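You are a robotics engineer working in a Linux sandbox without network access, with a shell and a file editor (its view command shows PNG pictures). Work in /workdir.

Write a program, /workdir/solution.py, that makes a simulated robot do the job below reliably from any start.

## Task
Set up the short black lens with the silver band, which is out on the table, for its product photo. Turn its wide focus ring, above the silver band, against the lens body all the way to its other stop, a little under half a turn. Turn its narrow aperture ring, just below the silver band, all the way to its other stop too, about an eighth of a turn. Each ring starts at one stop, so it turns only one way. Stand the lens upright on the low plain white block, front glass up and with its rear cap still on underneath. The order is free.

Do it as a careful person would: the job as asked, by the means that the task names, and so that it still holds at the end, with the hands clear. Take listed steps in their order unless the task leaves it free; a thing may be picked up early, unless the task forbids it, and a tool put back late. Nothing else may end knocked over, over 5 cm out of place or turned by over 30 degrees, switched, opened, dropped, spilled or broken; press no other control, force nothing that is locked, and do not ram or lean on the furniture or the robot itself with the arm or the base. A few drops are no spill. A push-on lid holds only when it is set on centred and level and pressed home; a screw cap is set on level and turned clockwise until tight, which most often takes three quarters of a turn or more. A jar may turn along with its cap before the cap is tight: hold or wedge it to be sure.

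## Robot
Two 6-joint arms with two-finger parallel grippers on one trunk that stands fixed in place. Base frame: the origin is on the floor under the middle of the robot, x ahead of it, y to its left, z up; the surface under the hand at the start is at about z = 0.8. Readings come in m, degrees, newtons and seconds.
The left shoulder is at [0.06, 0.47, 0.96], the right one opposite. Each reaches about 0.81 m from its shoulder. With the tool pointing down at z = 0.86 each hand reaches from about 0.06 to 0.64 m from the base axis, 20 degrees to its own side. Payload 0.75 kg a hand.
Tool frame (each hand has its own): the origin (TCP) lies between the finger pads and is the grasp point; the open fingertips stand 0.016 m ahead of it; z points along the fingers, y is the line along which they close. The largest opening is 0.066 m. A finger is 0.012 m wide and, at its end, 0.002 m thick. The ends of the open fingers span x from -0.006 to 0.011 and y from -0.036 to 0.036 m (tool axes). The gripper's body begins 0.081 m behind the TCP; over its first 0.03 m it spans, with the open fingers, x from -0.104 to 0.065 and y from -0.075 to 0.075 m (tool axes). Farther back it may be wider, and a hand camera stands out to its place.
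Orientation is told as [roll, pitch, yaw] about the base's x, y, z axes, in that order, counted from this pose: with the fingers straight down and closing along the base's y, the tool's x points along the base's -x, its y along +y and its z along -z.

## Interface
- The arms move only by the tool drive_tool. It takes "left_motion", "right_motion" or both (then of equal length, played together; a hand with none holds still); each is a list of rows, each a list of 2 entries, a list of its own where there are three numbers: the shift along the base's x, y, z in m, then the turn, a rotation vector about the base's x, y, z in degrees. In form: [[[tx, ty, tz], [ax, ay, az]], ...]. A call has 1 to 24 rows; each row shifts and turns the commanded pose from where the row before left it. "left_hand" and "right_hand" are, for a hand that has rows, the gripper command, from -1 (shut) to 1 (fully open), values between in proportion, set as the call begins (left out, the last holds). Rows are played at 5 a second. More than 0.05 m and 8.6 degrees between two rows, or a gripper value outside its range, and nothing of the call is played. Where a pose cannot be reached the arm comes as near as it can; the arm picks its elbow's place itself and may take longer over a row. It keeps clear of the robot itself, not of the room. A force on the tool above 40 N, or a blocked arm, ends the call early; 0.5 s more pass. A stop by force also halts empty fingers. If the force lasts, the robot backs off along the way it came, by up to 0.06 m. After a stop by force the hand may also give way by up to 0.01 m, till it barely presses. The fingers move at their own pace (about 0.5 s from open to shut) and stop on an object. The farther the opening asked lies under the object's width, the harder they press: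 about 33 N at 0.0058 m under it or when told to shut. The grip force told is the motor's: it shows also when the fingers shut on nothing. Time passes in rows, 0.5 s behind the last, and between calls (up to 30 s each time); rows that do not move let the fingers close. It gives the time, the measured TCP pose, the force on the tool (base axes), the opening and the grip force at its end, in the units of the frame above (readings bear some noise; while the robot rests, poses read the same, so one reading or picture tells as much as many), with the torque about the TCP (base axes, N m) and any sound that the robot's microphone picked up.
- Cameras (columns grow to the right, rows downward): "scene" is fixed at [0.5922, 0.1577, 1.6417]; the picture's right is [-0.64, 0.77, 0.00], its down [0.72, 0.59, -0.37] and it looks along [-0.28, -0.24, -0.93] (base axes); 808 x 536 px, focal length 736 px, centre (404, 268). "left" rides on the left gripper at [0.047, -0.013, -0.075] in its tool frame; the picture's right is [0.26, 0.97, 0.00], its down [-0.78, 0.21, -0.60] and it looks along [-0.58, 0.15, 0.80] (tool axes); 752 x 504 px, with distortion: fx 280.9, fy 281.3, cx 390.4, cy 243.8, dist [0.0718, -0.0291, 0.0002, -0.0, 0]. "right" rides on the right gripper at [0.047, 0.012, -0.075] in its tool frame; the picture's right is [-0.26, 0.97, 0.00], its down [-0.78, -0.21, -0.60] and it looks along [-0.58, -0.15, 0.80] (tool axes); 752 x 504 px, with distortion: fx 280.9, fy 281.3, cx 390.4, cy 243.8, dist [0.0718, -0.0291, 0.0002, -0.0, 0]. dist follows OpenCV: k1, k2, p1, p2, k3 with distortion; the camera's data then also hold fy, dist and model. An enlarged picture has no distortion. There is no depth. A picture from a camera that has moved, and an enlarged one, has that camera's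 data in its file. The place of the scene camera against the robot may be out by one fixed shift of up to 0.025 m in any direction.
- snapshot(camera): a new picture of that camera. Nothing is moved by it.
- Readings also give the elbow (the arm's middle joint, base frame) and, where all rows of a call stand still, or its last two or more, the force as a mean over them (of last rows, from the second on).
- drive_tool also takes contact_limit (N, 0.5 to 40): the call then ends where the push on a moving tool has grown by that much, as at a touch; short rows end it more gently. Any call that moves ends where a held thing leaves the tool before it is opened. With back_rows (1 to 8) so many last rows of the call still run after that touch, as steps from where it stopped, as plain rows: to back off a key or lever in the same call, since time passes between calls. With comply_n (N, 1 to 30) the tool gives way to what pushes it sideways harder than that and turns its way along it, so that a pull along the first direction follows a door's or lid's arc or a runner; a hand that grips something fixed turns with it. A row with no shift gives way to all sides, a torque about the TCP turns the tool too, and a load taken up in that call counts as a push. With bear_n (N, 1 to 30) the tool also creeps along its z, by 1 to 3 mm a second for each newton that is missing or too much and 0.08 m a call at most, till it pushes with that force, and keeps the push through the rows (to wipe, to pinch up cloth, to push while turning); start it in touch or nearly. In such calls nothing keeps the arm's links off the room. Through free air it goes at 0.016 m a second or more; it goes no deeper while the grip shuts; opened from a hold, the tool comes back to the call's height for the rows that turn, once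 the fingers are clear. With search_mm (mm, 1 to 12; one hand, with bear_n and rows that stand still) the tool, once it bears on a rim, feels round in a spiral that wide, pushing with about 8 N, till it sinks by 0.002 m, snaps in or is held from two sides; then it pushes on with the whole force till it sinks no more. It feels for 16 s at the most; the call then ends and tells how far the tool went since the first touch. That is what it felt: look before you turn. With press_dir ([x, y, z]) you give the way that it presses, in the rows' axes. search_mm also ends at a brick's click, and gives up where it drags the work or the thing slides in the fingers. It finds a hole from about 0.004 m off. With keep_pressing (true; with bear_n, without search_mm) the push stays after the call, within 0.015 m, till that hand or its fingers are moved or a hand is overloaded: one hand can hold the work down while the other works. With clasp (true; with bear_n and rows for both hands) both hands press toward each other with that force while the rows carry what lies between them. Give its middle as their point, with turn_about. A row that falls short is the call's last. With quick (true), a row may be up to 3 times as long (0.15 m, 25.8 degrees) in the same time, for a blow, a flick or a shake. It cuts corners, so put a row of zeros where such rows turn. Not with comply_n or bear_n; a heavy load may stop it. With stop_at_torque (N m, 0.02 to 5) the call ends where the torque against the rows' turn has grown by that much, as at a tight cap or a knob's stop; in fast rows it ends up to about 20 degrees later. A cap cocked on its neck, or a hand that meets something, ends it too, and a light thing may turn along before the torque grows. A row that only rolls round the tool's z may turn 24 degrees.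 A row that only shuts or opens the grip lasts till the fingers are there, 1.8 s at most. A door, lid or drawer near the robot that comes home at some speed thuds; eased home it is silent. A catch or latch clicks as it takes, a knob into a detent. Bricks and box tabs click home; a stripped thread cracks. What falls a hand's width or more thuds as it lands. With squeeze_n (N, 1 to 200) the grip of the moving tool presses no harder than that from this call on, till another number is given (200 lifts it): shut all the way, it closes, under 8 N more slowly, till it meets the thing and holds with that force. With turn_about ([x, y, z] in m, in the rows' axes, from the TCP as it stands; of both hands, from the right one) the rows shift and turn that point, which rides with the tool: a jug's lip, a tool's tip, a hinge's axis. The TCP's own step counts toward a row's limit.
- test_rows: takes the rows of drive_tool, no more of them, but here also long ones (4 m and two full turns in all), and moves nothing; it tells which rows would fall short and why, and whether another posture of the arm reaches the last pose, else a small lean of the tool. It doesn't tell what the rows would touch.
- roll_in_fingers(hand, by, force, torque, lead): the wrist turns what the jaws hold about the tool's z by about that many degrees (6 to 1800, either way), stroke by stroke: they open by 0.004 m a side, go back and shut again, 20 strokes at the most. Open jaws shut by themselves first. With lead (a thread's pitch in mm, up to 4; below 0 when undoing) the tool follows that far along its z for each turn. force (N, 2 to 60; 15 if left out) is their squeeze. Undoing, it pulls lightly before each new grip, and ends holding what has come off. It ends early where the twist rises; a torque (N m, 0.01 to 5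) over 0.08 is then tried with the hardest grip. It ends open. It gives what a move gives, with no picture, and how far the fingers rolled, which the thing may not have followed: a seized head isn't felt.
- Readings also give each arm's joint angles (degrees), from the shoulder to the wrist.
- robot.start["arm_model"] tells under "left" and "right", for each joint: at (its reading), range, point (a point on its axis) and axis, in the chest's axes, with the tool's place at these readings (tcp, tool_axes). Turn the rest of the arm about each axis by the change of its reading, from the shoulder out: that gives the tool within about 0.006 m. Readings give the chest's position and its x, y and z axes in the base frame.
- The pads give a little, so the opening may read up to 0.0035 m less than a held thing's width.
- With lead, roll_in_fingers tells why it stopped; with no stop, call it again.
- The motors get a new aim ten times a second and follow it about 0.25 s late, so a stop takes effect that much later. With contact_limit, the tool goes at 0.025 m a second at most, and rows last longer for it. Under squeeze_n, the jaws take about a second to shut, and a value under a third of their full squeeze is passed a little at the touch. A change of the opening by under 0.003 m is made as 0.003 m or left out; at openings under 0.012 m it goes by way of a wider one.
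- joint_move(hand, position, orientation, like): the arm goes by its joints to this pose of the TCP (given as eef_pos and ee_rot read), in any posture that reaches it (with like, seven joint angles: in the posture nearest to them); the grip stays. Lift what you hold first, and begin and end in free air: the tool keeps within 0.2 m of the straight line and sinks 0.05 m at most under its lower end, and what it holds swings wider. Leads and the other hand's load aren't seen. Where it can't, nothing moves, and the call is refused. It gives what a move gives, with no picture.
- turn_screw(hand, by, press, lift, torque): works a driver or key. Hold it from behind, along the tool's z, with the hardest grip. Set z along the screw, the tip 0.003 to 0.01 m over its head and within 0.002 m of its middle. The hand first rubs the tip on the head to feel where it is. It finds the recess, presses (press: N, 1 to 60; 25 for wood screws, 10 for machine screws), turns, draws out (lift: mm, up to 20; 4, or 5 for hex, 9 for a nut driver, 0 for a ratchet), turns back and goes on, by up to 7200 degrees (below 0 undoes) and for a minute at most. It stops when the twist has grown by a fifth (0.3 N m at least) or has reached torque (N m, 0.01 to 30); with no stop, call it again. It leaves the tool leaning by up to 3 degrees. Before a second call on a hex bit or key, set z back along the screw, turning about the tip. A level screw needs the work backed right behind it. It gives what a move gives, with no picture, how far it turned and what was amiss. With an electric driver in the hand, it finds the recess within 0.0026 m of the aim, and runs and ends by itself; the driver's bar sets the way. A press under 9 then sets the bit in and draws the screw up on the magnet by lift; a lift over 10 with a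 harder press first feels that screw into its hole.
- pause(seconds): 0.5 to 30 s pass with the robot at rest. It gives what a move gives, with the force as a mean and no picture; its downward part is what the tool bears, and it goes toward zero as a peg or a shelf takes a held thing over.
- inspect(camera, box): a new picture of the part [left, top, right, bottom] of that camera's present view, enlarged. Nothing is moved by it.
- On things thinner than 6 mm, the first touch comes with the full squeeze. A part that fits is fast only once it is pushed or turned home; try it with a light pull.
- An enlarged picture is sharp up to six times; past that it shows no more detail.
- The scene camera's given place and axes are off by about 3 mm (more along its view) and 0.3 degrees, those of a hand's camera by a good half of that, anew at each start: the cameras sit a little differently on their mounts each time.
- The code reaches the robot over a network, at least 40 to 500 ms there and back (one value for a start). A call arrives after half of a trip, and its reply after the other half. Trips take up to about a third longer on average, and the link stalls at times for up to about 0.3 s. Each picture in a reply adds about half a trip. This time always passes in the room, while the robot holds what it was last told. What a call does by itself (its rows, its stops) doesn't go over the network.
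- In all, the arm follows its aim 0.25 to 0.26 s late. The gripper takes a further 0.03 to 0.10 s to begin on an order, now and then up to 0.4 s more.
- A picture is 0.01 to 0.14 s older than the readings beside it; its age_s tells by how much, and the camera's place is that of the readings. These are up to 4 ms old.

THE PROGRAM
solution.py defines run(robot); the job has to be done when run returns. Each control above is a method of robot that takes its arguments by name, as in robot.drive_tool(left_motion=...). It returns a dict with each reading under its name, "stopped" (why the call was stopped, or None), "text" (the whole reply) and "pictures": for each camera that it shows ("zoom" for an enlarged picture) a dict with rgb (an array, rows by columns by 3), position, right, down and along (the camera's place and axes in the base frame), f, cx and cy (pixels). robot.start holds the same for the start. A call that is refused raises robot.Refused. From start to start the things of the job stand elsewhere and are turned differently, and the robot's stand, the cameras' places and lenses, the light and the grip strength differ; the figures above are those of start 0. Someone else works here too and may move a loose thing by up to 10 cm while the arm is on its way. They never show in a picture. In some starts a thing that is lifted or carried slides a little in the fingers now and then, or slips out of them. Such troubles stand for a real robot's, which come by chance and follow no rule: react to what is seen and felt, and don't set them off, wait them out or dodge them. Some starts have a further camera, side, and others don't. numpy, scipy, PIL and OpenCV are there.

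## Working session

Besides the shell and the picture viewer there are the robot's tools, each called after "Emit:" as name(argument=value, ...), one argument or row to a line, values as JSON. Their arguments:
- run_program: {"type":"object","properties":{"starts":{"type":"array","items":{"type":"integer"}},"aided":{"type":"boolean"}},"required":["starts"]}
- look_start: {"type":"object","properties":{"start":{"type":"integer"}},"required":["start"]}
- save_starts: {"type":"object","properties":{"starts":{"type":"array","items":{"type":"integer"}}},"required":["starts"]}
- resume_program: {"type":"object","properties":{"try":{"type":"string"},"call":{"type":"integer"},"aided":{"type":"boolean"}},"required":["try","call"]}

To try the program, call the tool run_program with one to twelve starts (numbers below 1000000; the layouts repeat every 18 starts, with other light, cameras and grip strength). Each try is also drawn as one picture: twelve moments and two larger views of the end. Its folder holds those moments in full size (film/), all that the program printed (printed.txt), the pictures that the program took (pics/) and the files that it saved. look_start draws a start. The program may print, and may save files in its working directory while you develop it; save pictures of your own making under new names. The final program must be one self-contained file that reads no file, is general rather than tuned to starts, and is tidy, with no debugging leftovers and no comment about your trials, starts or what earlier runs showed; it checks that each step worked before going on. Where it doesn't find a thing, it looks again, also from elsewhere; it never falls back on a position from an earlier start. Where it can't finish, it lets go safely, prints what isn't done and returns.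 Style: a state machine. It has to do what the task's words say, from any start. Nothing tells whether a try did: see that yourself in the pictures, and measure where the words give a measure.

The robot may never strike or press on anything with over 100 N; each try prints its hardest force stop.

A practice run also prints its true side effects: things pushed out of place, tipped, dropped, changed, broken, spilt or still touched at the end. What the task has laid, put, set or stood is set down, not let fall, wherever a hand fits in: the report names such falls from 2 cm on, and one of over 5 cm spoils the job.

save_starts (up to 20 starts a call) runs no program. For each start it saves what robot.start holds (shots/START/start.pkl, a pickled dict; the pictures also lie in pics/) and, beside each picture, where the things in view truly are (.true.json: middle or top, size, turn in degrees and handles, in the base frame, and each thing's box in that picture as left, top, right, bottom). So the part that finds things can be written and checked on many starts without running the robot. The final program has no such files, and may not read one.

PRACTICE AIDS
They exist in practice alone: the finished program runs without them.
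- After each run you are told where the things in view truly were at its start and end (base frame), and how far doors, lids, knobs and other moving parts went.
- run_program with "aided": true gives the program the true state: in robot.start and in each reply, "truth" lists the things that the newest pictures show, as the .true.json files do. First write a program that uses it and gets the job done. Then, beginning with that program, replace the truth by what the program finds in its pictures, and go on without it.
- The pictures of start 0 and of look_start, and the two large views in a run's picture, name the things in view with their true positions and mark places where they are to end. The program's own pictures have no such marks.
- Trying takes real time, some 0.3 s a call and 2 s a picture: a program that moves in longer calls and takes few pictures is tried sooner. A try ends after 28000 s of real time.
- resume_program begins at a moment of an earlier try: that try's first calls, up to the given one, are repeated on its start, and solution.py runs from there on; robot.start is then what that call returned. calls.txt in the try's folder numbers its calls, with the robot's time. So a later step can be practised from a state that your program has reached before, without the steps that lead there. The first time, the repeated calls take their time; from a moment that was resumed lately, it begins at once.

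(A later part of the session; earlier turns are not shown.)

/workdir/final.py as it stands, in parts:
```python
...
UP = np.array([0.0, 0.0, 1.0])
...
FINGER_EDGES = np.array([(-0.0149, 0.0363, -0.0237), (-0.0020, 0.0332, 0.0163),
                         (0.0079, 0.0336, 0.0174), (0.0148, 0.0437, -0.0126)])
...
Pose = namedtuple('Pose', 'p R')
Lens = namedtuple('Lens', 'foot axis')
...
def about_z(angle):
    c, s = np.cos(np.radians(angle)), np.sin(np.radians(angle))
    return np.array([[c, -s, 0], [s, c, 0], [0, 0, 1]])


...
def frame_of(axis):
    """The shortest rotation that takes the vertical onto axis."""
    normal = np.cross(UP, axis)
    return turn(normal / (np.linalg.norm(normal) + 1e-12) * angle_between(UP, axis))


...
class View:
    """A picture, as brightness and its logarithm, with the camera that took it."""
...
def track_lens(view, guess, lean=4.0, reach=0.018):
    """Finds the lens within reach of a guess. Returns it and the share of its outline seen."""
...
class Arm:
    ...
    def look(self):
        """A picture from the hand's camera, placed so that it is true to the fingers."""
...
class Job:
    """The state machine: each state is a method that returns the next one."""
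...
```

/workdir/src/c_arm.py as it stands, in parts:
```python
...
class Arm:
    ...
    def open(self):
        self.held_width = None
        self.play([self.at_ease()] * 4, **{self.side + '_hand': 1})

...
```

```bash
cd /workdir; cut -c1-250 runs/008_start3/trace.txt
```

```text
cal [0.3 0.9 1.7] 0.7741935483870968 [-1.6 -1.4  2.9] 0.7258064516129032
SURVEY []
  #1 4s joint r n0 p[ 357.9 -200.3 1019.9] F[ 7.7  8.8 -2. ] Tz -0.01 -0.04 w 66.0 66.0 q[ 42.3 -13.7 146.7   0.6 -31.2  -0.2]     cap[0.44, 0.09, 0.806] y-90.0 t0 foc 0.0 ap 0.0
  #2 5s joint l n0 p[ 287.5  214.7 1061.6] F[  8.8 -10.6   5.7] Tz 0.03 -0.02 w 66.0 66.0 q[ 48.3 -11.8 103.7   0.   75.    0.4]     cap[0.44, 0.09, 0.806] y-90.0 t0 foc 0.0 ap 0.0
 search_block v1 top[476.3 -82.  840. ] yaw 84 share 0.95 [0.47, -0.073, 0.82]
 search_lens v2 foot[443.8  83.3 811.1] tilt[-0.8 -1.5] share 0.88  cap[0.44, 0.09, 0.806] y-90.0 t0 foc 0.0 ap 0.0
HOLD []
TAKE ['left', 60, 90]
  #4 10s drive l n14 p[403.7 118.  989.9] F[-13.4  14.1  -6.8] Tz -0.06 0.00 w 66.0 66.0 q[46.6 25.3 68.  -2.4 83.8 78.3]     cap[0.44, 0.09, 0.806] y-90.0 t0 foc 0.0 ap 0.0
  #5 13s drive l n13 p[445.   84.4 967.6] F[ 11.2 -11.7   5.5] Tz 0.02 0.04 w 66.0 66.0 q[ 45.   42.   43.5   0.1  94.3 105. ]     cap[0.44, 0.09, 0.806] y-90.0 t0 foc 0.0 ap 0.0
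   move l miss[0.7 0.2 3.1] rot[-0.2 -0.1  0. ] bias[ 0.  -0.  -0.2 -0.   0.1  0. ]
 track_lens v3 foot[438.4 100.3 802.1] tilt[ 1.2 -2.6] share 0.95  cap[0.44, 0.09, 0.806] y-90.0 t0 foc 0.0 ap 0.0
  #7 17s drive l n13 p[440.9  97.6 918.8] F[-14.   13.2  -5.5] Tz 0.00 0.02 w 66.0 66.0 q[ 44.7  41.3  54.   -0.9  87.2 104.8]     cap[0.44, 0.09, 0.806] y-90.0 t0 foc 0.0 ap 0.0
   move l miss[0.1 0.7 0.3] rot[-0.1 -0.1  0. ] bias[ 0.  -0.2 -0.1 -0.   0.   0. ]
 track_lens v4 foot[439.5  98.6 801.5] tilt[ 1.2 -2.3] share 0.95  cap[0.44, 0.09, 0.806] y-90.0 t0 foc 0.0 ap 0.0
  #9 21s drive l n9 p[441.9  95.7 915.8] F[ 2.3 -1.7 -1. ] Tz -0.03 0.01 w 66.0 66.0 q[ 44.8  42.1  53.2  -0.9  87.4 104.7]     cap[0.44, 0.09, 0.806] y-90.0 t0 foc 0.0 ap 0.0
   move l miss[-0.1  0.1 -2.1] rot[ 0.3  0.1 -0.1] bias[ 0.  -0.  -0.1  0.   0.   0. ]
 track_lens v5 foot[439.5  98.5 801.5] tilt[ 1.3 -2.4] share 0.93  cap[0.44, 0.09, 0.806] y-90.0 t0 foc 0.0 ap 0.0
  #11 24s drive l n12 p[440.8  97.3 894.3] F[ 0.8 -1.3 -1.4] Tz 0.08 0.00 w 66.0 66.0 q[ 44.6  42.3  57.   -0.7  83.4 104.7]     cap[0.44, 0.09, 0.806] y-90.0 t0 foc 0.0 ap 0.0
  #12 27s drive l n9 p[443.6  93.4 900.5] F[-15.   15.8  -3.8] Tz -0.01 -0.01 w 66.0 66.0 q[ 44.8  42.9  54.6  -0.8  84.7 104.9]     cap[0.44, 0.09, 0.806] y-90.0 t0 foc 0.0 ap 0.0
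  #13 30s drive l n10 p[441.5  93.9 897.4] F[ 0.4 -0.7 -0.1] Tz -0.02 0.00 w 66.0 66.0 q[ 44.8  42.9  55.2  -0.7  84.4 104.8]     cap[0.44, 0.09, 0.806] y-90.0 t0 foc 0.0 ap 0.0
   move l miss[-0.5 -1.6  1.5] rot[-0.1  0.1 -0.1] bias[-0.  -0.1 -0.3 -0.   0.3  0. ]
 track_lens v6 foot[439.7  98.3 801.5] tilt[ 1.3 -2.4] share 0.89  cap[0.44, 0.09, 0.806] y-90.0 t0 foc 0.0 ap 0.0
  #15 33s drive l n6 p[441.6  93.7 897.5] F[ 2.2 -1.8  0.1] Tz 0.03 0.03 w 59.5 66.0 q[ 44.8  42.9  55.2  -0.7  84.4 104.8] -1    cap[0.44, 0.09, 0.806] y-90.0 t0 foc 0.0 ap 0.0
  #16 35s drive l n6 p[441.6  93.7 897.5] F[ 1.6 -2.2 -1.2] Tz 0.03 0.00 w 59.2 66.0 q[ 44.8  42.9  55.2  -0.7  84.3 104.8] -1    cap[0.44, 0.09, 0.806] y-90.0 t0 foc 0.0 ap 0.0
TURN_RING []
  #17 36s drive l n2 p[441.7  93.6 897.5] F[ 3.9 -5.3  0.7] Tz 0.00 0.00 w 59.2 66.0 q[ 44.8  42.9  55.3  -0.7  84.3 104.8]     cap[0.44, 0.09, 0.806] y-90.0 t0 foc 0.0 ap 0.0
LIFT ['left', 0.03]
  #18 39s drive l n12 p[441.   93.1 924. ] F[ 14.3 -14.1  -0.2] Tz 0.04 0.00 w 59.2 66.0 q[ 44.9  41.9  51.9  -0.5  88.5 104.8]     cap[0.439, 0.089, 0.832] y-90.0 t0 foc 0.0 ap 0.0
   move l miss[-0.7 -0.5 -3.5] rot[-0.1  0.1 -0. ] bias[-0.  -0.1  0.  -0.  -0.   0. ]
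 track_lens v7 foot[439.1  97.3 827.8] tilt[ 1.5 -2.3] share 0.88  cap[0.439, 0.089, 0.832] y-90.0 t0 foc 0.0 ap 0.0
  #20 44s drive r n18 p[374.   40.9 877.7] F[ 2.6  7.2 -3.7] Tz 0.02 0.01 w 59.2 66.0 q[ 66.1  35.8 102.2  44.9 -34.8 -27.3]     cap[0.439, 0.089, 0.832] y-90.0 t0 foc 0.0 ap 0.0
   move r miss[ 0.9  0.5 -3.6] rot[-0.1  0.1 -0.2] bias[-0.   0.4 -0.2  0.  -0.1  0. ]
 track_lens v8 foot[430.4 101.5 832.1] tilt[-1.7 -0.6] share 0.80  cap[0.439, 0.089, 0.832] y-90.0 t0 foc 0.0 ap 0.0
  #22 48s drive r n12 p[399.3  72.7 854. ] F[ 2.9  4.6 -4.2] Tz -0.02 0.06 w 59.2 66.0 q[ 65.3  44.7  90.7  46.7 -34.1 -33.2]     cap[0.439, 0.09, 0.834] y-90.0 t0 foc 0.0 ap 0.0
  #23 51s drive r n9 p[397.2  75.4 856.9] F[-0.9 -1.  -4.3] Tz 0.02 -0.13 w 59.2 66.0 q[ 65.8  44.7  90.4  47.5 -34.6 -33.9]     cap[0.439, 0.09, 0.834] y-90.0 t0 foc 0.0 ap 0.0
   move r miss[-0.3  1.2  1.6] rot[ 0.1 -0.1 -0.1] bias[-0.1  0.4 -0.2  0.   0.  -0. ]
 track_lens v9 foot[429.7 100.3 834. ] tilt[-1.4 -0.7] share 0.68  cap[0.439, 0.09, 0.834] y-90.0 t0 foc 0.0 ap 0.0
  #25 55s drive r n13 p[416.   88.9 858.6] F[-0.5  1.9 -0.8] Tz 0.02 0.16 w 59.2 66.0 q[ 64.2  47.1  84.3  49.3 -30.8 -37.1]     cap[0.439, 0.089, 0.835] y-90.0 t0 foc 0.0 ap 0.0
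   move r miss[-0.1 -0.2  1.3] rot[0.1 0.1 0.1] bias[-0.1  0.2 -0.2 -0.   0.1  0.1]
 track_lens v10 foot[431.   99.7 833.7] tilt[-2.  -0.7] share 0.65  cap[0.439, 0.089, 0.835] y-90.0 t0 foc 0.0 ap 0.0
  #27 60s drive r n6 p[413.9  89.9 858.7] F[ 0.3  4.6 -2.9] Tz -0.07 -0.27 w 58.8 0.0 q[ 64.5  47.1  84.4  49.5 -30.9 -37.1] -1    cap[0.461, 0.118, 0.842] y-90.0 t23 foc 0.0 ap 0.0
LET_GO []
  #28 62s drive r n4 p[414.2  89.9 858.9] F[ 0.   0.3 -1.1] Tz 0.00 0.11 w 58.8 66.0 q[ 64.4  47.1  84.4  49.4 -30.9 -37.1] 1    cap[0.458, 0.116, 0.842] y-91.0 t23 foc 0.0 ap 0.0
  #29 65s drive r n14 p[375.4  57.8 861. ] F[-2.7 -3.5 -0.8] Tz 0.01 -0.03 w 58.8 66.0 q[ 67.3  40.8  97.6  46.1 -37.3 -30.5]     cap[0.458, 0.115, 0.842] y-91.0 t22 foc 0.0 ap -0.0
   move r miss[-0.5  0.   2.1] rot[ 0.  -0.1 -0.2] bias[-0.   0.1 -0.1  0.1  0.1 -0. ]
  #30 67s drive r n4 p[375.4  58.  861.3] F[ 0.9  1.7 -1.4] Tz -0.03 0.03 w 58.8 66.0 q[ 67.3  40.8  97.6  46.  -37.3 -30.4] 1    cap[0.458, 0.115, 0.842] y-91.0 t22 foc 0.0 ap -0.0
  #31 72s drive r n21 p[375.4  58.8 962. ] F[0.5 1.5 0.2] Tz -0.03 0.00 w 58.8 66.0 q[ 67.3  28.4  96.6  62.5 -29.6 -49.7]     cap[0.457, 0.115, 0.842] y-91.0 t22 foc 0.0 ap -0.0
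   move r miss[0.  0.8 2. ] rot[ 0.5  0.  -0.2] bias[-0.   0.  -0.2  0.1  0.   0. ]
  #32 75s drive l n11 p[443.5  94.2 902. ] F[ 5.1 -3.8 -5.4] Tz 0.03 -0.02 w 58.8 66.0 q[ 44.8  42.7  54.7  -0.9  84.8 104.8]     cap[0.459, 0.116, 0.816] y-91.0 t22 foc 0.0 ap -0.0
   move l miss[ 1.5  0.4 -3.8] rot[ 0.1 -0.1 -0. ] bias[ 0.   0.1  0.  -0.  -0.2  0. ]
  #33 76s drive l n2 p[444.   93.4 901.6] F[-2.2  2.4  2.1] Tz 0.04 -0.02 w 58.8 66.0 q[ 44.8  42.7  54.7  -0.9  84.5 104.8]     cap[0.46, 0.115, 0.816] y-91.0 t22 foc 0.0 ap 0.0
  #34 77s drive l n2 p[444.8  92.7 901.1] F[-2.8  2.1  5.8] Tz 0.01 -0.05 w 58.8 66.0 q[ 44.8  42.3  55.6  -0.9  83.4 104.8]     cap[0.46, 0.114, 0.816] y-91.0 t23 foc 0.0 ap 0.0
  #35 79s drive l n2 p[444.8  92.2 900.8] F[ 12.9 -13.2  14. ] Tz 0.03 -0.04 w 58.8 66.0 q[ 44.8  42.3  55.7  -1.   83.1 104.8]     cap[0.461, 0.114, 0.816] y-91.0 t23 foc 0.0 ap 0.0
  #36 80s drive l n4 p[444.6  92.4 901. ] F[-4.2  3.8 -3.6] Tz 0.04 -0.04 w 66.0 66.0 q[ 44.9  42.3  55.6  -1.   83.3 104.8] 1    cap[0.464, 0.118, 0.806] y-93.0 t0 foc 0.0 ap 0.0
  #37 84s drive l n16 p[444.9  92.  960. ] F[ 15.8 -15.8   5.2] Tz -0.03 0.00 w 66.0 66.0 q[ 44.9  41.5  45.8  -0.9  93.8 104.7]     cap[0.464, 0.118, 0.806] y-93.0 t0 foc 0.0 ap 0.0
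   move l miss[ 0.3 -0.4 -0. ] rot[-0.2 -0.1  0.1] bias[ 0.   0.1  0.1 -0.  -0.3 -0. ]
  #38 86s joint r n0 p[ 357.7 -200.3 1020.9] F[ 7.9 10.1 -5.6] Tz -0.02 -0.06 w 66.0 66.0 q[ 42.4 -13.7 146.8   0.7 -31.8  -0.5]     cap[0.464, 0.118, 0.806] y-93.0 t0 foc 0.0 ap 0.0
  #39 89s joint l n0 p[ 289.4  216.3 1061.1] F[ 7.8 -9.9  6.8] Tz 0.08 -0.04 w 66.0 66.0 q[ 47.8 -11.8 103.8   0.2  74.9   0.1]     cap[0.464, 0.118, 0.806] y-93.0 t0 foc 0.0 ap 0.0
```

```bash
cd /workdir; python3 - <<'E'
import pickle,cv2,numpy as np
L=pickle.load(open('runs/008_start3/log.pkl','rb'))
im=L[26][2]['pictures']['right']['rgb'];im=(255*(im/255.)**.6).astype('uint8')[...,::-1]
o=cv2.imread('runs/008_start3/v010.jpg')
cv2.imwrite('/tmp/a.png',np.vstack([cv2.resize(x[0:330,150:650],None,fx=2.2,fy=2.2,interpolation=cv2.INTER_CUBIC) for x in(im,o)]))
print(L[27][2]['text'][-700:])
E
```

```text
force: [1.1, 1.58, -5.01]
left_ft_torque: [-0.02, -0.25, -0.07]
left_width: 0.0588
left_grasp_force: 31.0
left_joint angles: [44.6, 41.8, 0.0, 51.5, -1.3, 88.9, 104.7]
left_elbow: [0.2342, 0.2991, 1.1441]
right_eef_pos: [0.4139, 0.0899, 0.8587]
right_ee_rot: [-0.5, -71.5, 40.6]
right_force: [0.3, 4.6, -2.9]
right_mean force: [0.1, 2.99, -1.73]
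right_ft_torque: [0.13, -0.16, -0.27]
right_width: 0.0
right_grasp_force: 2.7
right_joint angles: [64.5, 47.1, 0.0, 84.4, 49.5, -30.9, -37.1]
right_elbow: [0.172, -0.235, 1.121]
right joints allow a turn about the tool's z of: [210.0, -130.0]
chest position: [-0.0001, -0.0001, 0.96]
chest axes: [[1.0, 0.0, -0.0001], [0.0, 1.0, 0.0], [0.0001, 0.0, 1.0]]
```

View /tmp/a.png

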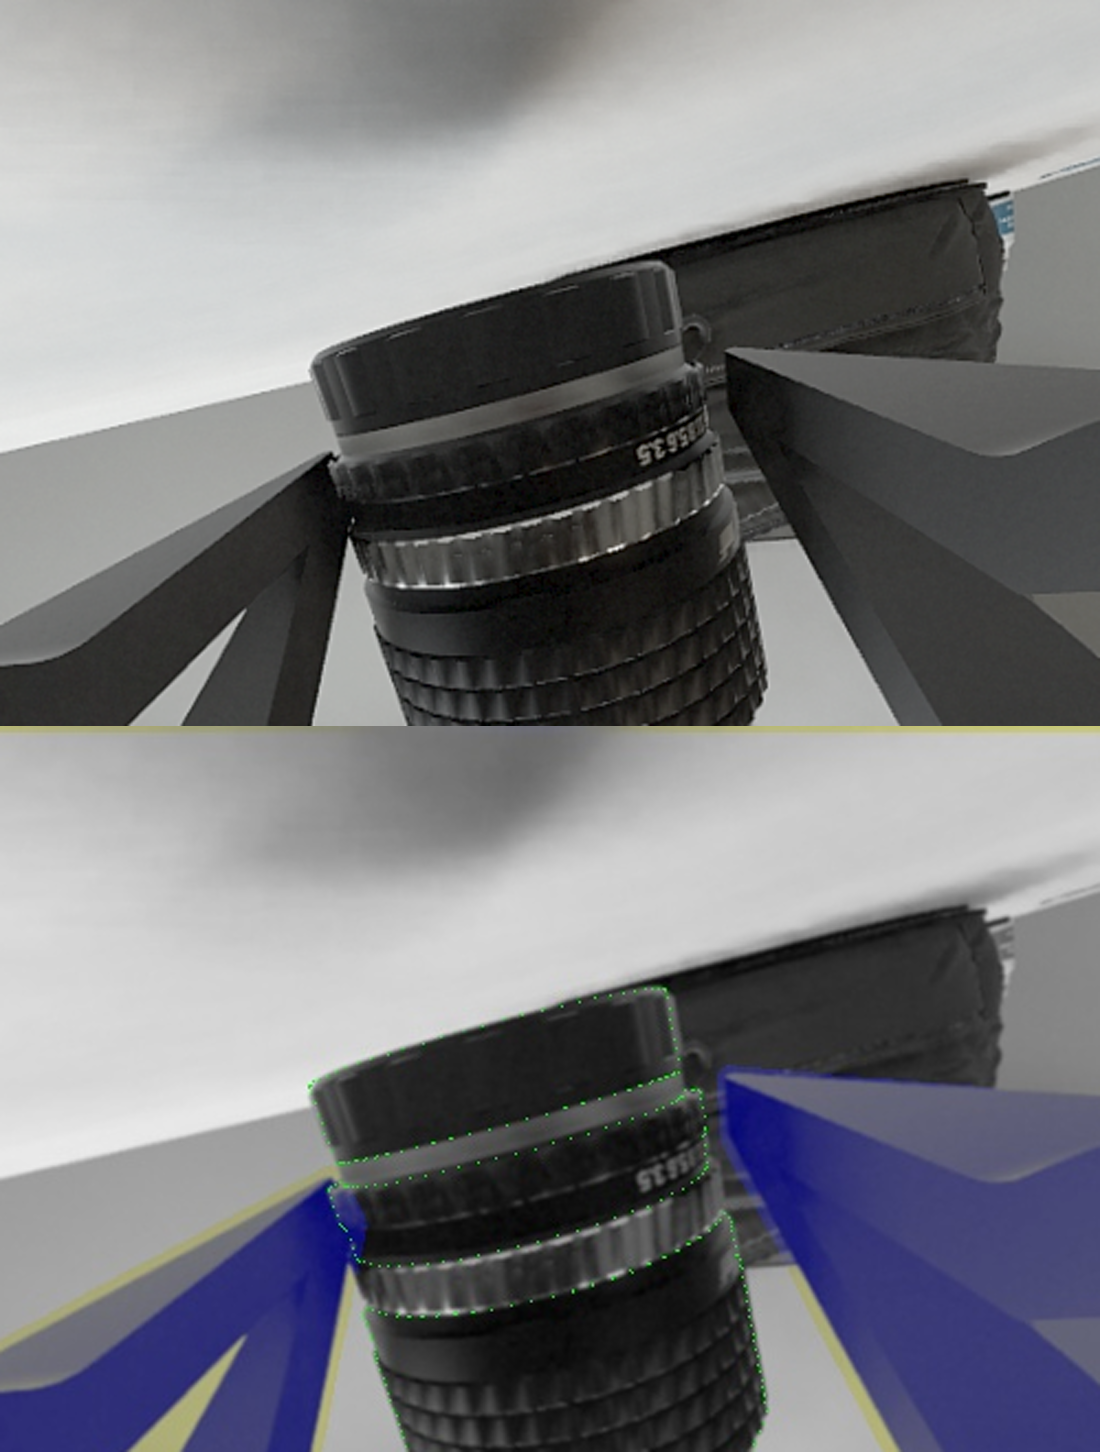

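```bash
cd /workdir; cat > dev/x1.py <<'E'
import numpy as np,cv2
np.set_printoptions(precision=1,suppress=True,linewidth=200)
Z=[[0,0,0],[0,0,0]]
def show(tag,r):
    T={t['name']:t for t in r.get('truth',[])};c=T.get('rear lens cap',{})
    ex=[l for l in r['text'].split('\n') if l.split(':')[0] not in r and 'allow a turn' not in l]
    print(tag,'R',np.array(r['right_eef_pos'])*1e3,'w %.1f g %.0f'%(r['right_width']*1e3,r['right_grasp_force']),'Tz',r['left_ft_torque'][2],r['right_ft_torque'][2],'q6',r['left_joint angles'][6],c.get('centre'),c.get('tilt'),'ap',T.get('fixed telephoto aperture ring',{}).get('now'),'foc',T.get('focus ring',{}).get('now'),r['stopped'] or '',ex or '')
def run(robot):
    print(list(robot.start))
    d=np.array([.766,.643,0])*.0055
    r=robot.drive_tool(right_motion=[[(d/2).tolist(),[0,0,0]]]*2+[Z]);show('adv',r)
    robot.snapshot(camera='right')
    for n in(5,10,20):
        r=robot.drive_tool(right_motion=[Z]*6,right_hand=-1,squeeze_n=n);show(f'sq{n}',r)
    robot.snapshot(camera='right')
    for i in range(20):
        r=robot.drive_tool(left_motion=[[[0,0,0],[0,0,-3]],Z]);show(f'roll{3*i+3}',r)
    robot.snapshot(camera='right')
E
cp dev/x1.py solution.py
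```

```text
(no output)
```

Emit:
resume_program(
  try="008_start3",
  call=26,
  aided=true,
)

```text
start 3: the program ran to its end; ended at 89 s after 27 calls; force stops 0; side effects: prime lens is still touched; prime lens aperture is still touched; picture: runs/009_start3/film.png
truly, at the start (base frame, m): focus ring middle [0.44, 0.09, 0.857], turned to 0.0 degrees (shut 0.0, open 150.0); fixed telephoto aperture ring middle [0.44, 0.09, 0.818], turned to 0.0 degrees (shut 0.0, open 45.0); rear lens cap middle [0.44, 0.09, 0.806], turned -90.0 degrees; low display block middle [0.47, -0.073, 0.82], turned -96.0 degrees; fixed telephoto lens middle [0.44, 0.09, 0.848], turned -90.0 degrees; zip pull middle [0.612, 0.32, 0.86], turned -169.0 degrees
truly, at the end (base frame, m): focus ring middle [0.445, 0.094, 0.885], turned to 0.1 degrees (shut 0.0, open 150.0); fixed telephoto aperture ring middle [0.445, 0.094, 0.846], turned to 42.4 degrees (shut 0.0, open 45.0); rear lens cap middle [0.446, 0.094, 0.833], turned -149.0 degrees; low display block middle [0.47, -0.073, 0.82], turned -96.0 degrees; fixed telephoto lens middle [0.445, 0.094, 0.876], turned -149.0 degrees; zip pull middle [0.612, 0.32, 0.86], turned -169.0 degrees; zip pull middle [0.69, 0.26, 0.849], turned -91.0 degrees; zip pull middle [0.741, 0.294, 1.031], turned -84.0 degrees; camera battery middle [0.756, -0.176, 0.806], turned -82.0 degrees
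truly, parts that move: focus ring turns from 0 (shut) to 150 (open) degrees: 0 at the start, 0 to 0.1 on the way, 0.1 at the end; fixed telephoto aperture ring turns from 0 (shut) to 45 (open) degrees: 0 at the start, 0 to 45 on the way, 42.4 at the end
', 'arm_model']
adv R [420.   92.  865.5] w 66.0 g 0 Tz 0.0 -0.12 q6 104.8 [0.44, 0.09, 0.835] 0 ap 0.2 foc 0.0  
sq5 R [421.8  91.9 866.1] w 62.6 g 7 Tz -0.04 0.01 q6 104.7 [0.44, 0.091, 0.835] 0 ap -0.0 foc 0.0  
sq10 R [421.9  91.9 866.1] w 62.6 g 10 Tz -0.08 0.02 q6 104.7 [0.44, 0.091, 0.835] 0 ap -0.0 foc 0.0  
sq20 R [422.1  92.1 866.5] w 62.2 g 19 Tz -0.09 0.28 q6 104.6 [0.44, 0.091, 0.835] 1 ap -0.0 foc 0.0  
roll3 R [422.2  92.1 866.5] w 62.2 g 19 Tz 0.08 0.14 q6 102.2 [0.441, 0.091, 0.836] 1 ap 1.2 foc 0.0  
roll6 R [422.3  92.1 866.5] w 62.2 g 19 Tz 0.01 0.14 q6 99.1 [0.441, 0.091, 0.836] 1 ap 4.3 foc 0.0  
roll9 R [422.3  92.1 866.5] w 62.2 g 19 Tz 0.04 0.13 q6 96.0 [0.441, 0.091, 0.836] 1 ap 7.3 foc 0.1  
roll12 R [422.4  92.  866.6] w 62.2 g 18 Tz 0.09 0.08 q6 93.3 [0.441, 0.091, 0.836] 1 ap 10.1 foc 0.1  
roll15 R [422.5  91.9 866.6] w 62.2 g 18 Tz 0.07 0.1 q6 90.2 [0.441, 0.091, 0.835] 1 ap 13.1 foc 0.1  
roll18 R [422.6  91.9 866.6] w 62.2 g 18 Tz 0.04 0.12 q6 87.0 [0.441, 0.091, 0.835] 1 ap 16.3 foc 0.1  
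roll21 R [422.7  91.8 866.5] w 62.2 g 19 Tz 0.07 0.04 q6 84.1 [0.442, 0.091, 0.835] 1 ap 19.2 foc 0.1  
roll24 R [422.8  91.8 866.4] w 62.2 g 19 Tz 0.07 0.03 q6 81.2 [0.442, 0.091, 0.835] 1 ap 22.1 foc 0.1  
roll27 R [422.9  91.7 866.3] w 62.2 g 19 Tz 0.02 0.07 q6 78.0 [0.442, 0.091, 0.835] 1 ap 25.2 foc 0.1  
roll30 R [422.9  91.7 866.3] w 62.2 g 18 Tz 0.06 0.01 q6 75.4 [0.442, 0.091, 0.835] 1 ap 27.9 foc 0.1  
roll33 R [422.9  91.7 865.9] w 62.2 g 19 Tz 0.05 0.04 q6 72.1 [0.442, 0.091, 0.835] 1 ap 31.1 foc 0.1  
roll36 R [422.9  91.3 865.3] w 62.2 g 19 Tz 0.04 0.01 q6 68.9 [0.442, 0.091, 0.834] 1 ap 34.2 foc 0.1  
roll39 R [422.8  91.4 865.3] w 62.2 g 18 Tz 0.08 -0.04 q6 66.0 [0.442, 0.091, 0.834] 1 ap 37.0 foc 0.1  
roll42 R [422.8  91.4 865.3] w 62.2 g 18 Tz 0.05 0.08 q6 63.0 [0.442, 0.091, 0.834] 1 ap 40.1 foc 0.1  
roll45 R [422.8  91.4 865.3] w 62.2 g 18 Tz 0.0 0.02 q6 59.8 [0.442, 0.091, 0.834] 1 ap 43.3 foc 0.1  
roll48 R [422.8  91.5 865.3] w 62.2 g 18 Tz 0.29 -0.11 q6 57.5 [0.442, 0.091, 0.834] 1 ap 45.0 foc 0.1  
roll51 R [422.8  91.5 865.4] w 61.9 g 18 Tz 0.36 -0.18 q6 55.0 [0.442, 0.091, 0.834] 0 ap 45.0 foc 0.1  
roll54 R [422.7  91.6 865.4] w 61.9 g 17 Tz 0.45 -0.16 q6 52.3 [0.443, 0.091, 0.834] 1 ap 45.0 foc 0.1  
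roll57 R [422.5  91.7 865.3] w 61.9 g 18 Tz 0.15 -0.18 q6 48.5 [0.443, 0.092, 0.834] 1 ap 45.0 foc 0.1  
roll60 R [422.8  91.5 865.3] w 59.8 g 19 Tz 0.15 -0.34 q6 45.4 [0.446, 0.094, 0.833] 1 ap 42.4 foc 0.1
```

```bash
cd /workdir; ls runs/009_start3/pics; cat > dev/v3.py <<'E'
exec(open('final.py').read())
import pickle,json,glob,sys
np.set_printoptions(precision=1,suppress=True,linewidth=200)
S=pickle.load(open('shots/3/start.pkl','rb'))
class R:
    start=S
    def snapshot(s,camera): return {'pictures':{camera:s.P}}
r=R();j=Job(r);a=j.right;ims=[]
L=pickle.load(open('runs/008_start3/log.pkl','rb'))
Ps=[L[i][2]['pictures']['right'] for i in(21,24,26)]
for f in sorted(glob.glob('runs/009_start3/pics/*_right.png')):
    P=json.load(open(f[:-4]+'.json'));P['rgb']=cv2.imread(f)[...,::-1];Ps.append(P)
for P in Ps:
    r.P=P;v=a.look();axes=v.axes.T@a.mount.R;v0=View(P);tool=Pose(v0.eye-axes@a.mount.p,axes)
    l,sh=track_lens(v,Lens(np.array([.431,.0997,.8337]),UP))
    F=frame_of(l.axis)@about_z(40)
    print(a.finger_shift*1e3,round(a.finger_share,2),'foot',l.foot*1e3,np.degrees(l.axis[:2]),round(sh,2),'upper',F.T@(tool.p+tool.R@(FINGER_EDGES[1]*[1,0,1])-l.foot)*1e3,'lower',F.T@(tool.p+tool.R@(FINGER_EDGES[2]*[1,0,1])-l.foot)*1e3)
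    ims.append(cv2.resize((255*(P['rgb']/255.)**.6).astype('uint8')[80:300,220:580,::-1],None,fx=2,fy=2,interpolation=cv2.INTER_CUBIC))
ims=ims[-4:];cv2.imwrite('/tmp/a.png',np.vstack([np.hstack(ims[:2]),np.hstack(ims[2:])]))
E
python3 dev/v3.py
```

```text
035_right.json
035_right.png
038_right.json
038_right.png
043_right.json
043_right.png
068_right.json
068_right.png
[-1.6 -1.4  2.9] 0.73 foot [430.4 101.4 832.1] [-1.7 -0.6] 0.8 upper [-64.7  -9.9  45.3] lower [-67.4  -9.3  35.7]
[-1.6 -1.4  2.9] 0.73 foot [429.7 100.3 834. ] [-1.4 -0.7] 0.67 upper [-24.2   2.5  21.7] lower [-26.5   2.5  12. ]
[-1.8 -1.4  1.9] 0.74 foot [431.1  99.7 833.6] [-1.7 -0.6] 0.62 upper [-1.5  2.1 23.8] lower [-3.9  2.2 14.1]
[-1.8 -1.4  1.9] 0.74 foot [431.2  99.8 833.5] [-1.7 -0.6] 0.63 upper [-1.6  2.1 23.7] lower [-3.9  2.2 14.1]
[-1.8 -1.4  1.9] 0.74 foot [431.6  99.3 833.5] [-1.9 -0.6] 0.65 upper [ 3.3  2.  30.3] lower [ 1.   2.1 20.6]
[-1.8 -1.4  1.9] 0.74 foot [432.5 100.9 834. ] [-2.2 -1. ] 0.68 upper [ 3.6  0.5 30.7] lower [ 1.2  0.6 21. ]
[-1.8 -1.4  1.9] 0.74 foot [437.8 104.3 832.2] [-3.  -1.2] 0.7 upper [-1.9  0.1 31.5] lower [-4.3  0.2 21.8]
```

View /tmp/a.png

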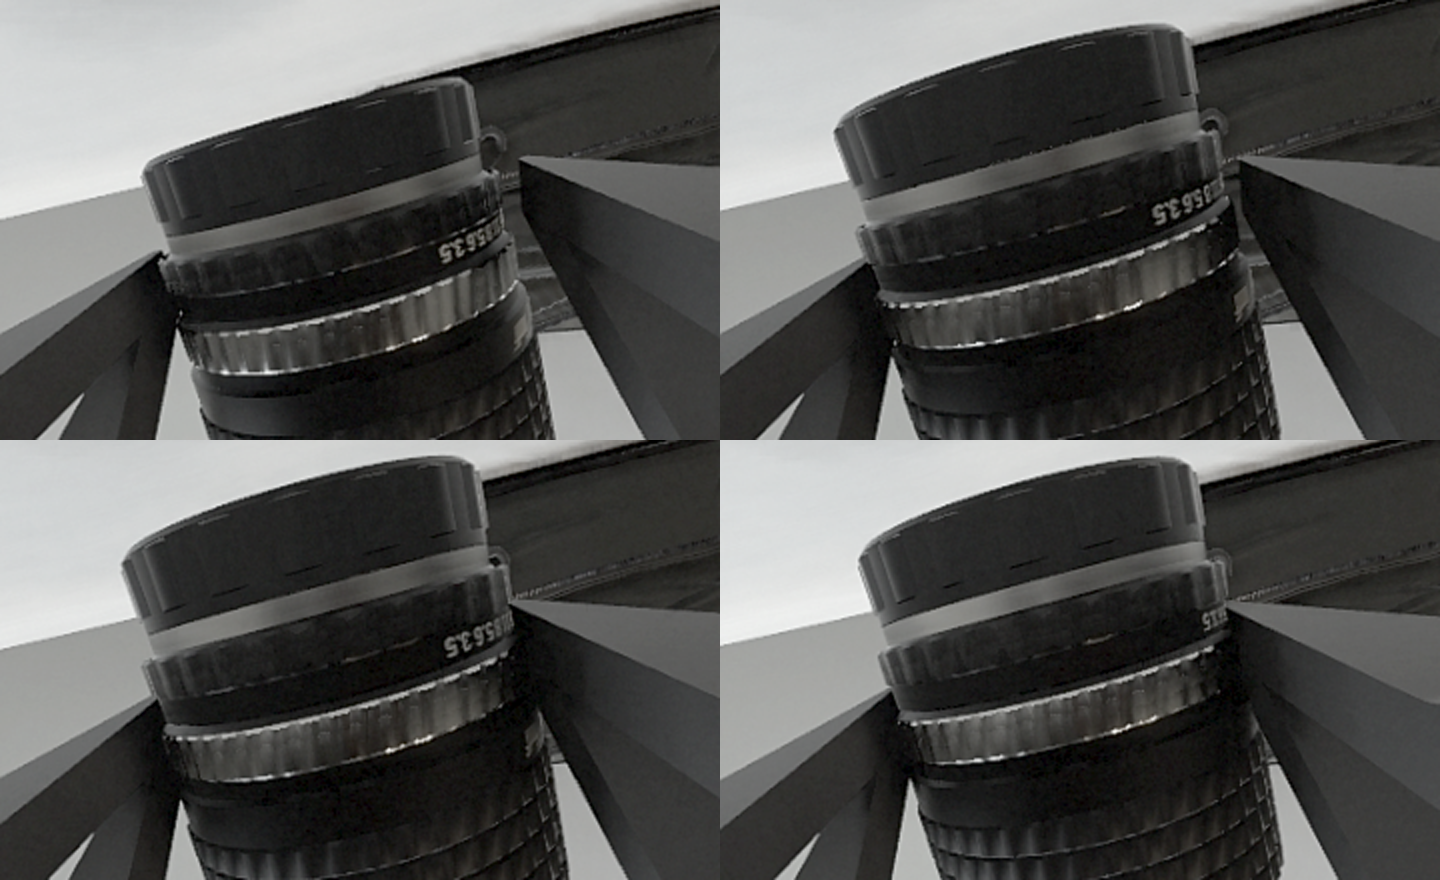

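```bash
cd /workdir; ls; ls src dev runs; cat build.sh; wc -l src/*
```

```text
__pycache__
build.sh
dev
final.py
pics
runs
shots
solution.py
src
start0
dev:
base.py
e1.py
e2.py
e3.py
e4.py
e5.py
e6.py
f1.py
f2.py
f3.py
fr.pkl
hl.py
j1.py
k1.py
k2.py
m1.py
m2.py
t1.py
t2.py
t3.py
v1.py
v2.py
v3.py
vis.py
wrap.py
x1.py

runs:
002_start0
003_start0
004_start0
005_start3
006_start0
006_start12
006_start3
006_start7
007_start0
007_start3
008_start3
009_start3

src:
a_head.py
b_vision.py
c_arm.py
d_job.py
#!/bin/bash
cd /workdir
cat src/a_head.py src/b_vision.py src/c_arm.py src/d_job.py > final.py
if [ "$1" = final ]; then cp final.py solution.py; else cat final.py dev/wrap.py > solution.py; fi
python3 -m py_compile solution.py
  116 src/a_head.py
  250 src/b_vision.py
  199 src/c_arm.py
  353 src/d_job.py
  918 total
```

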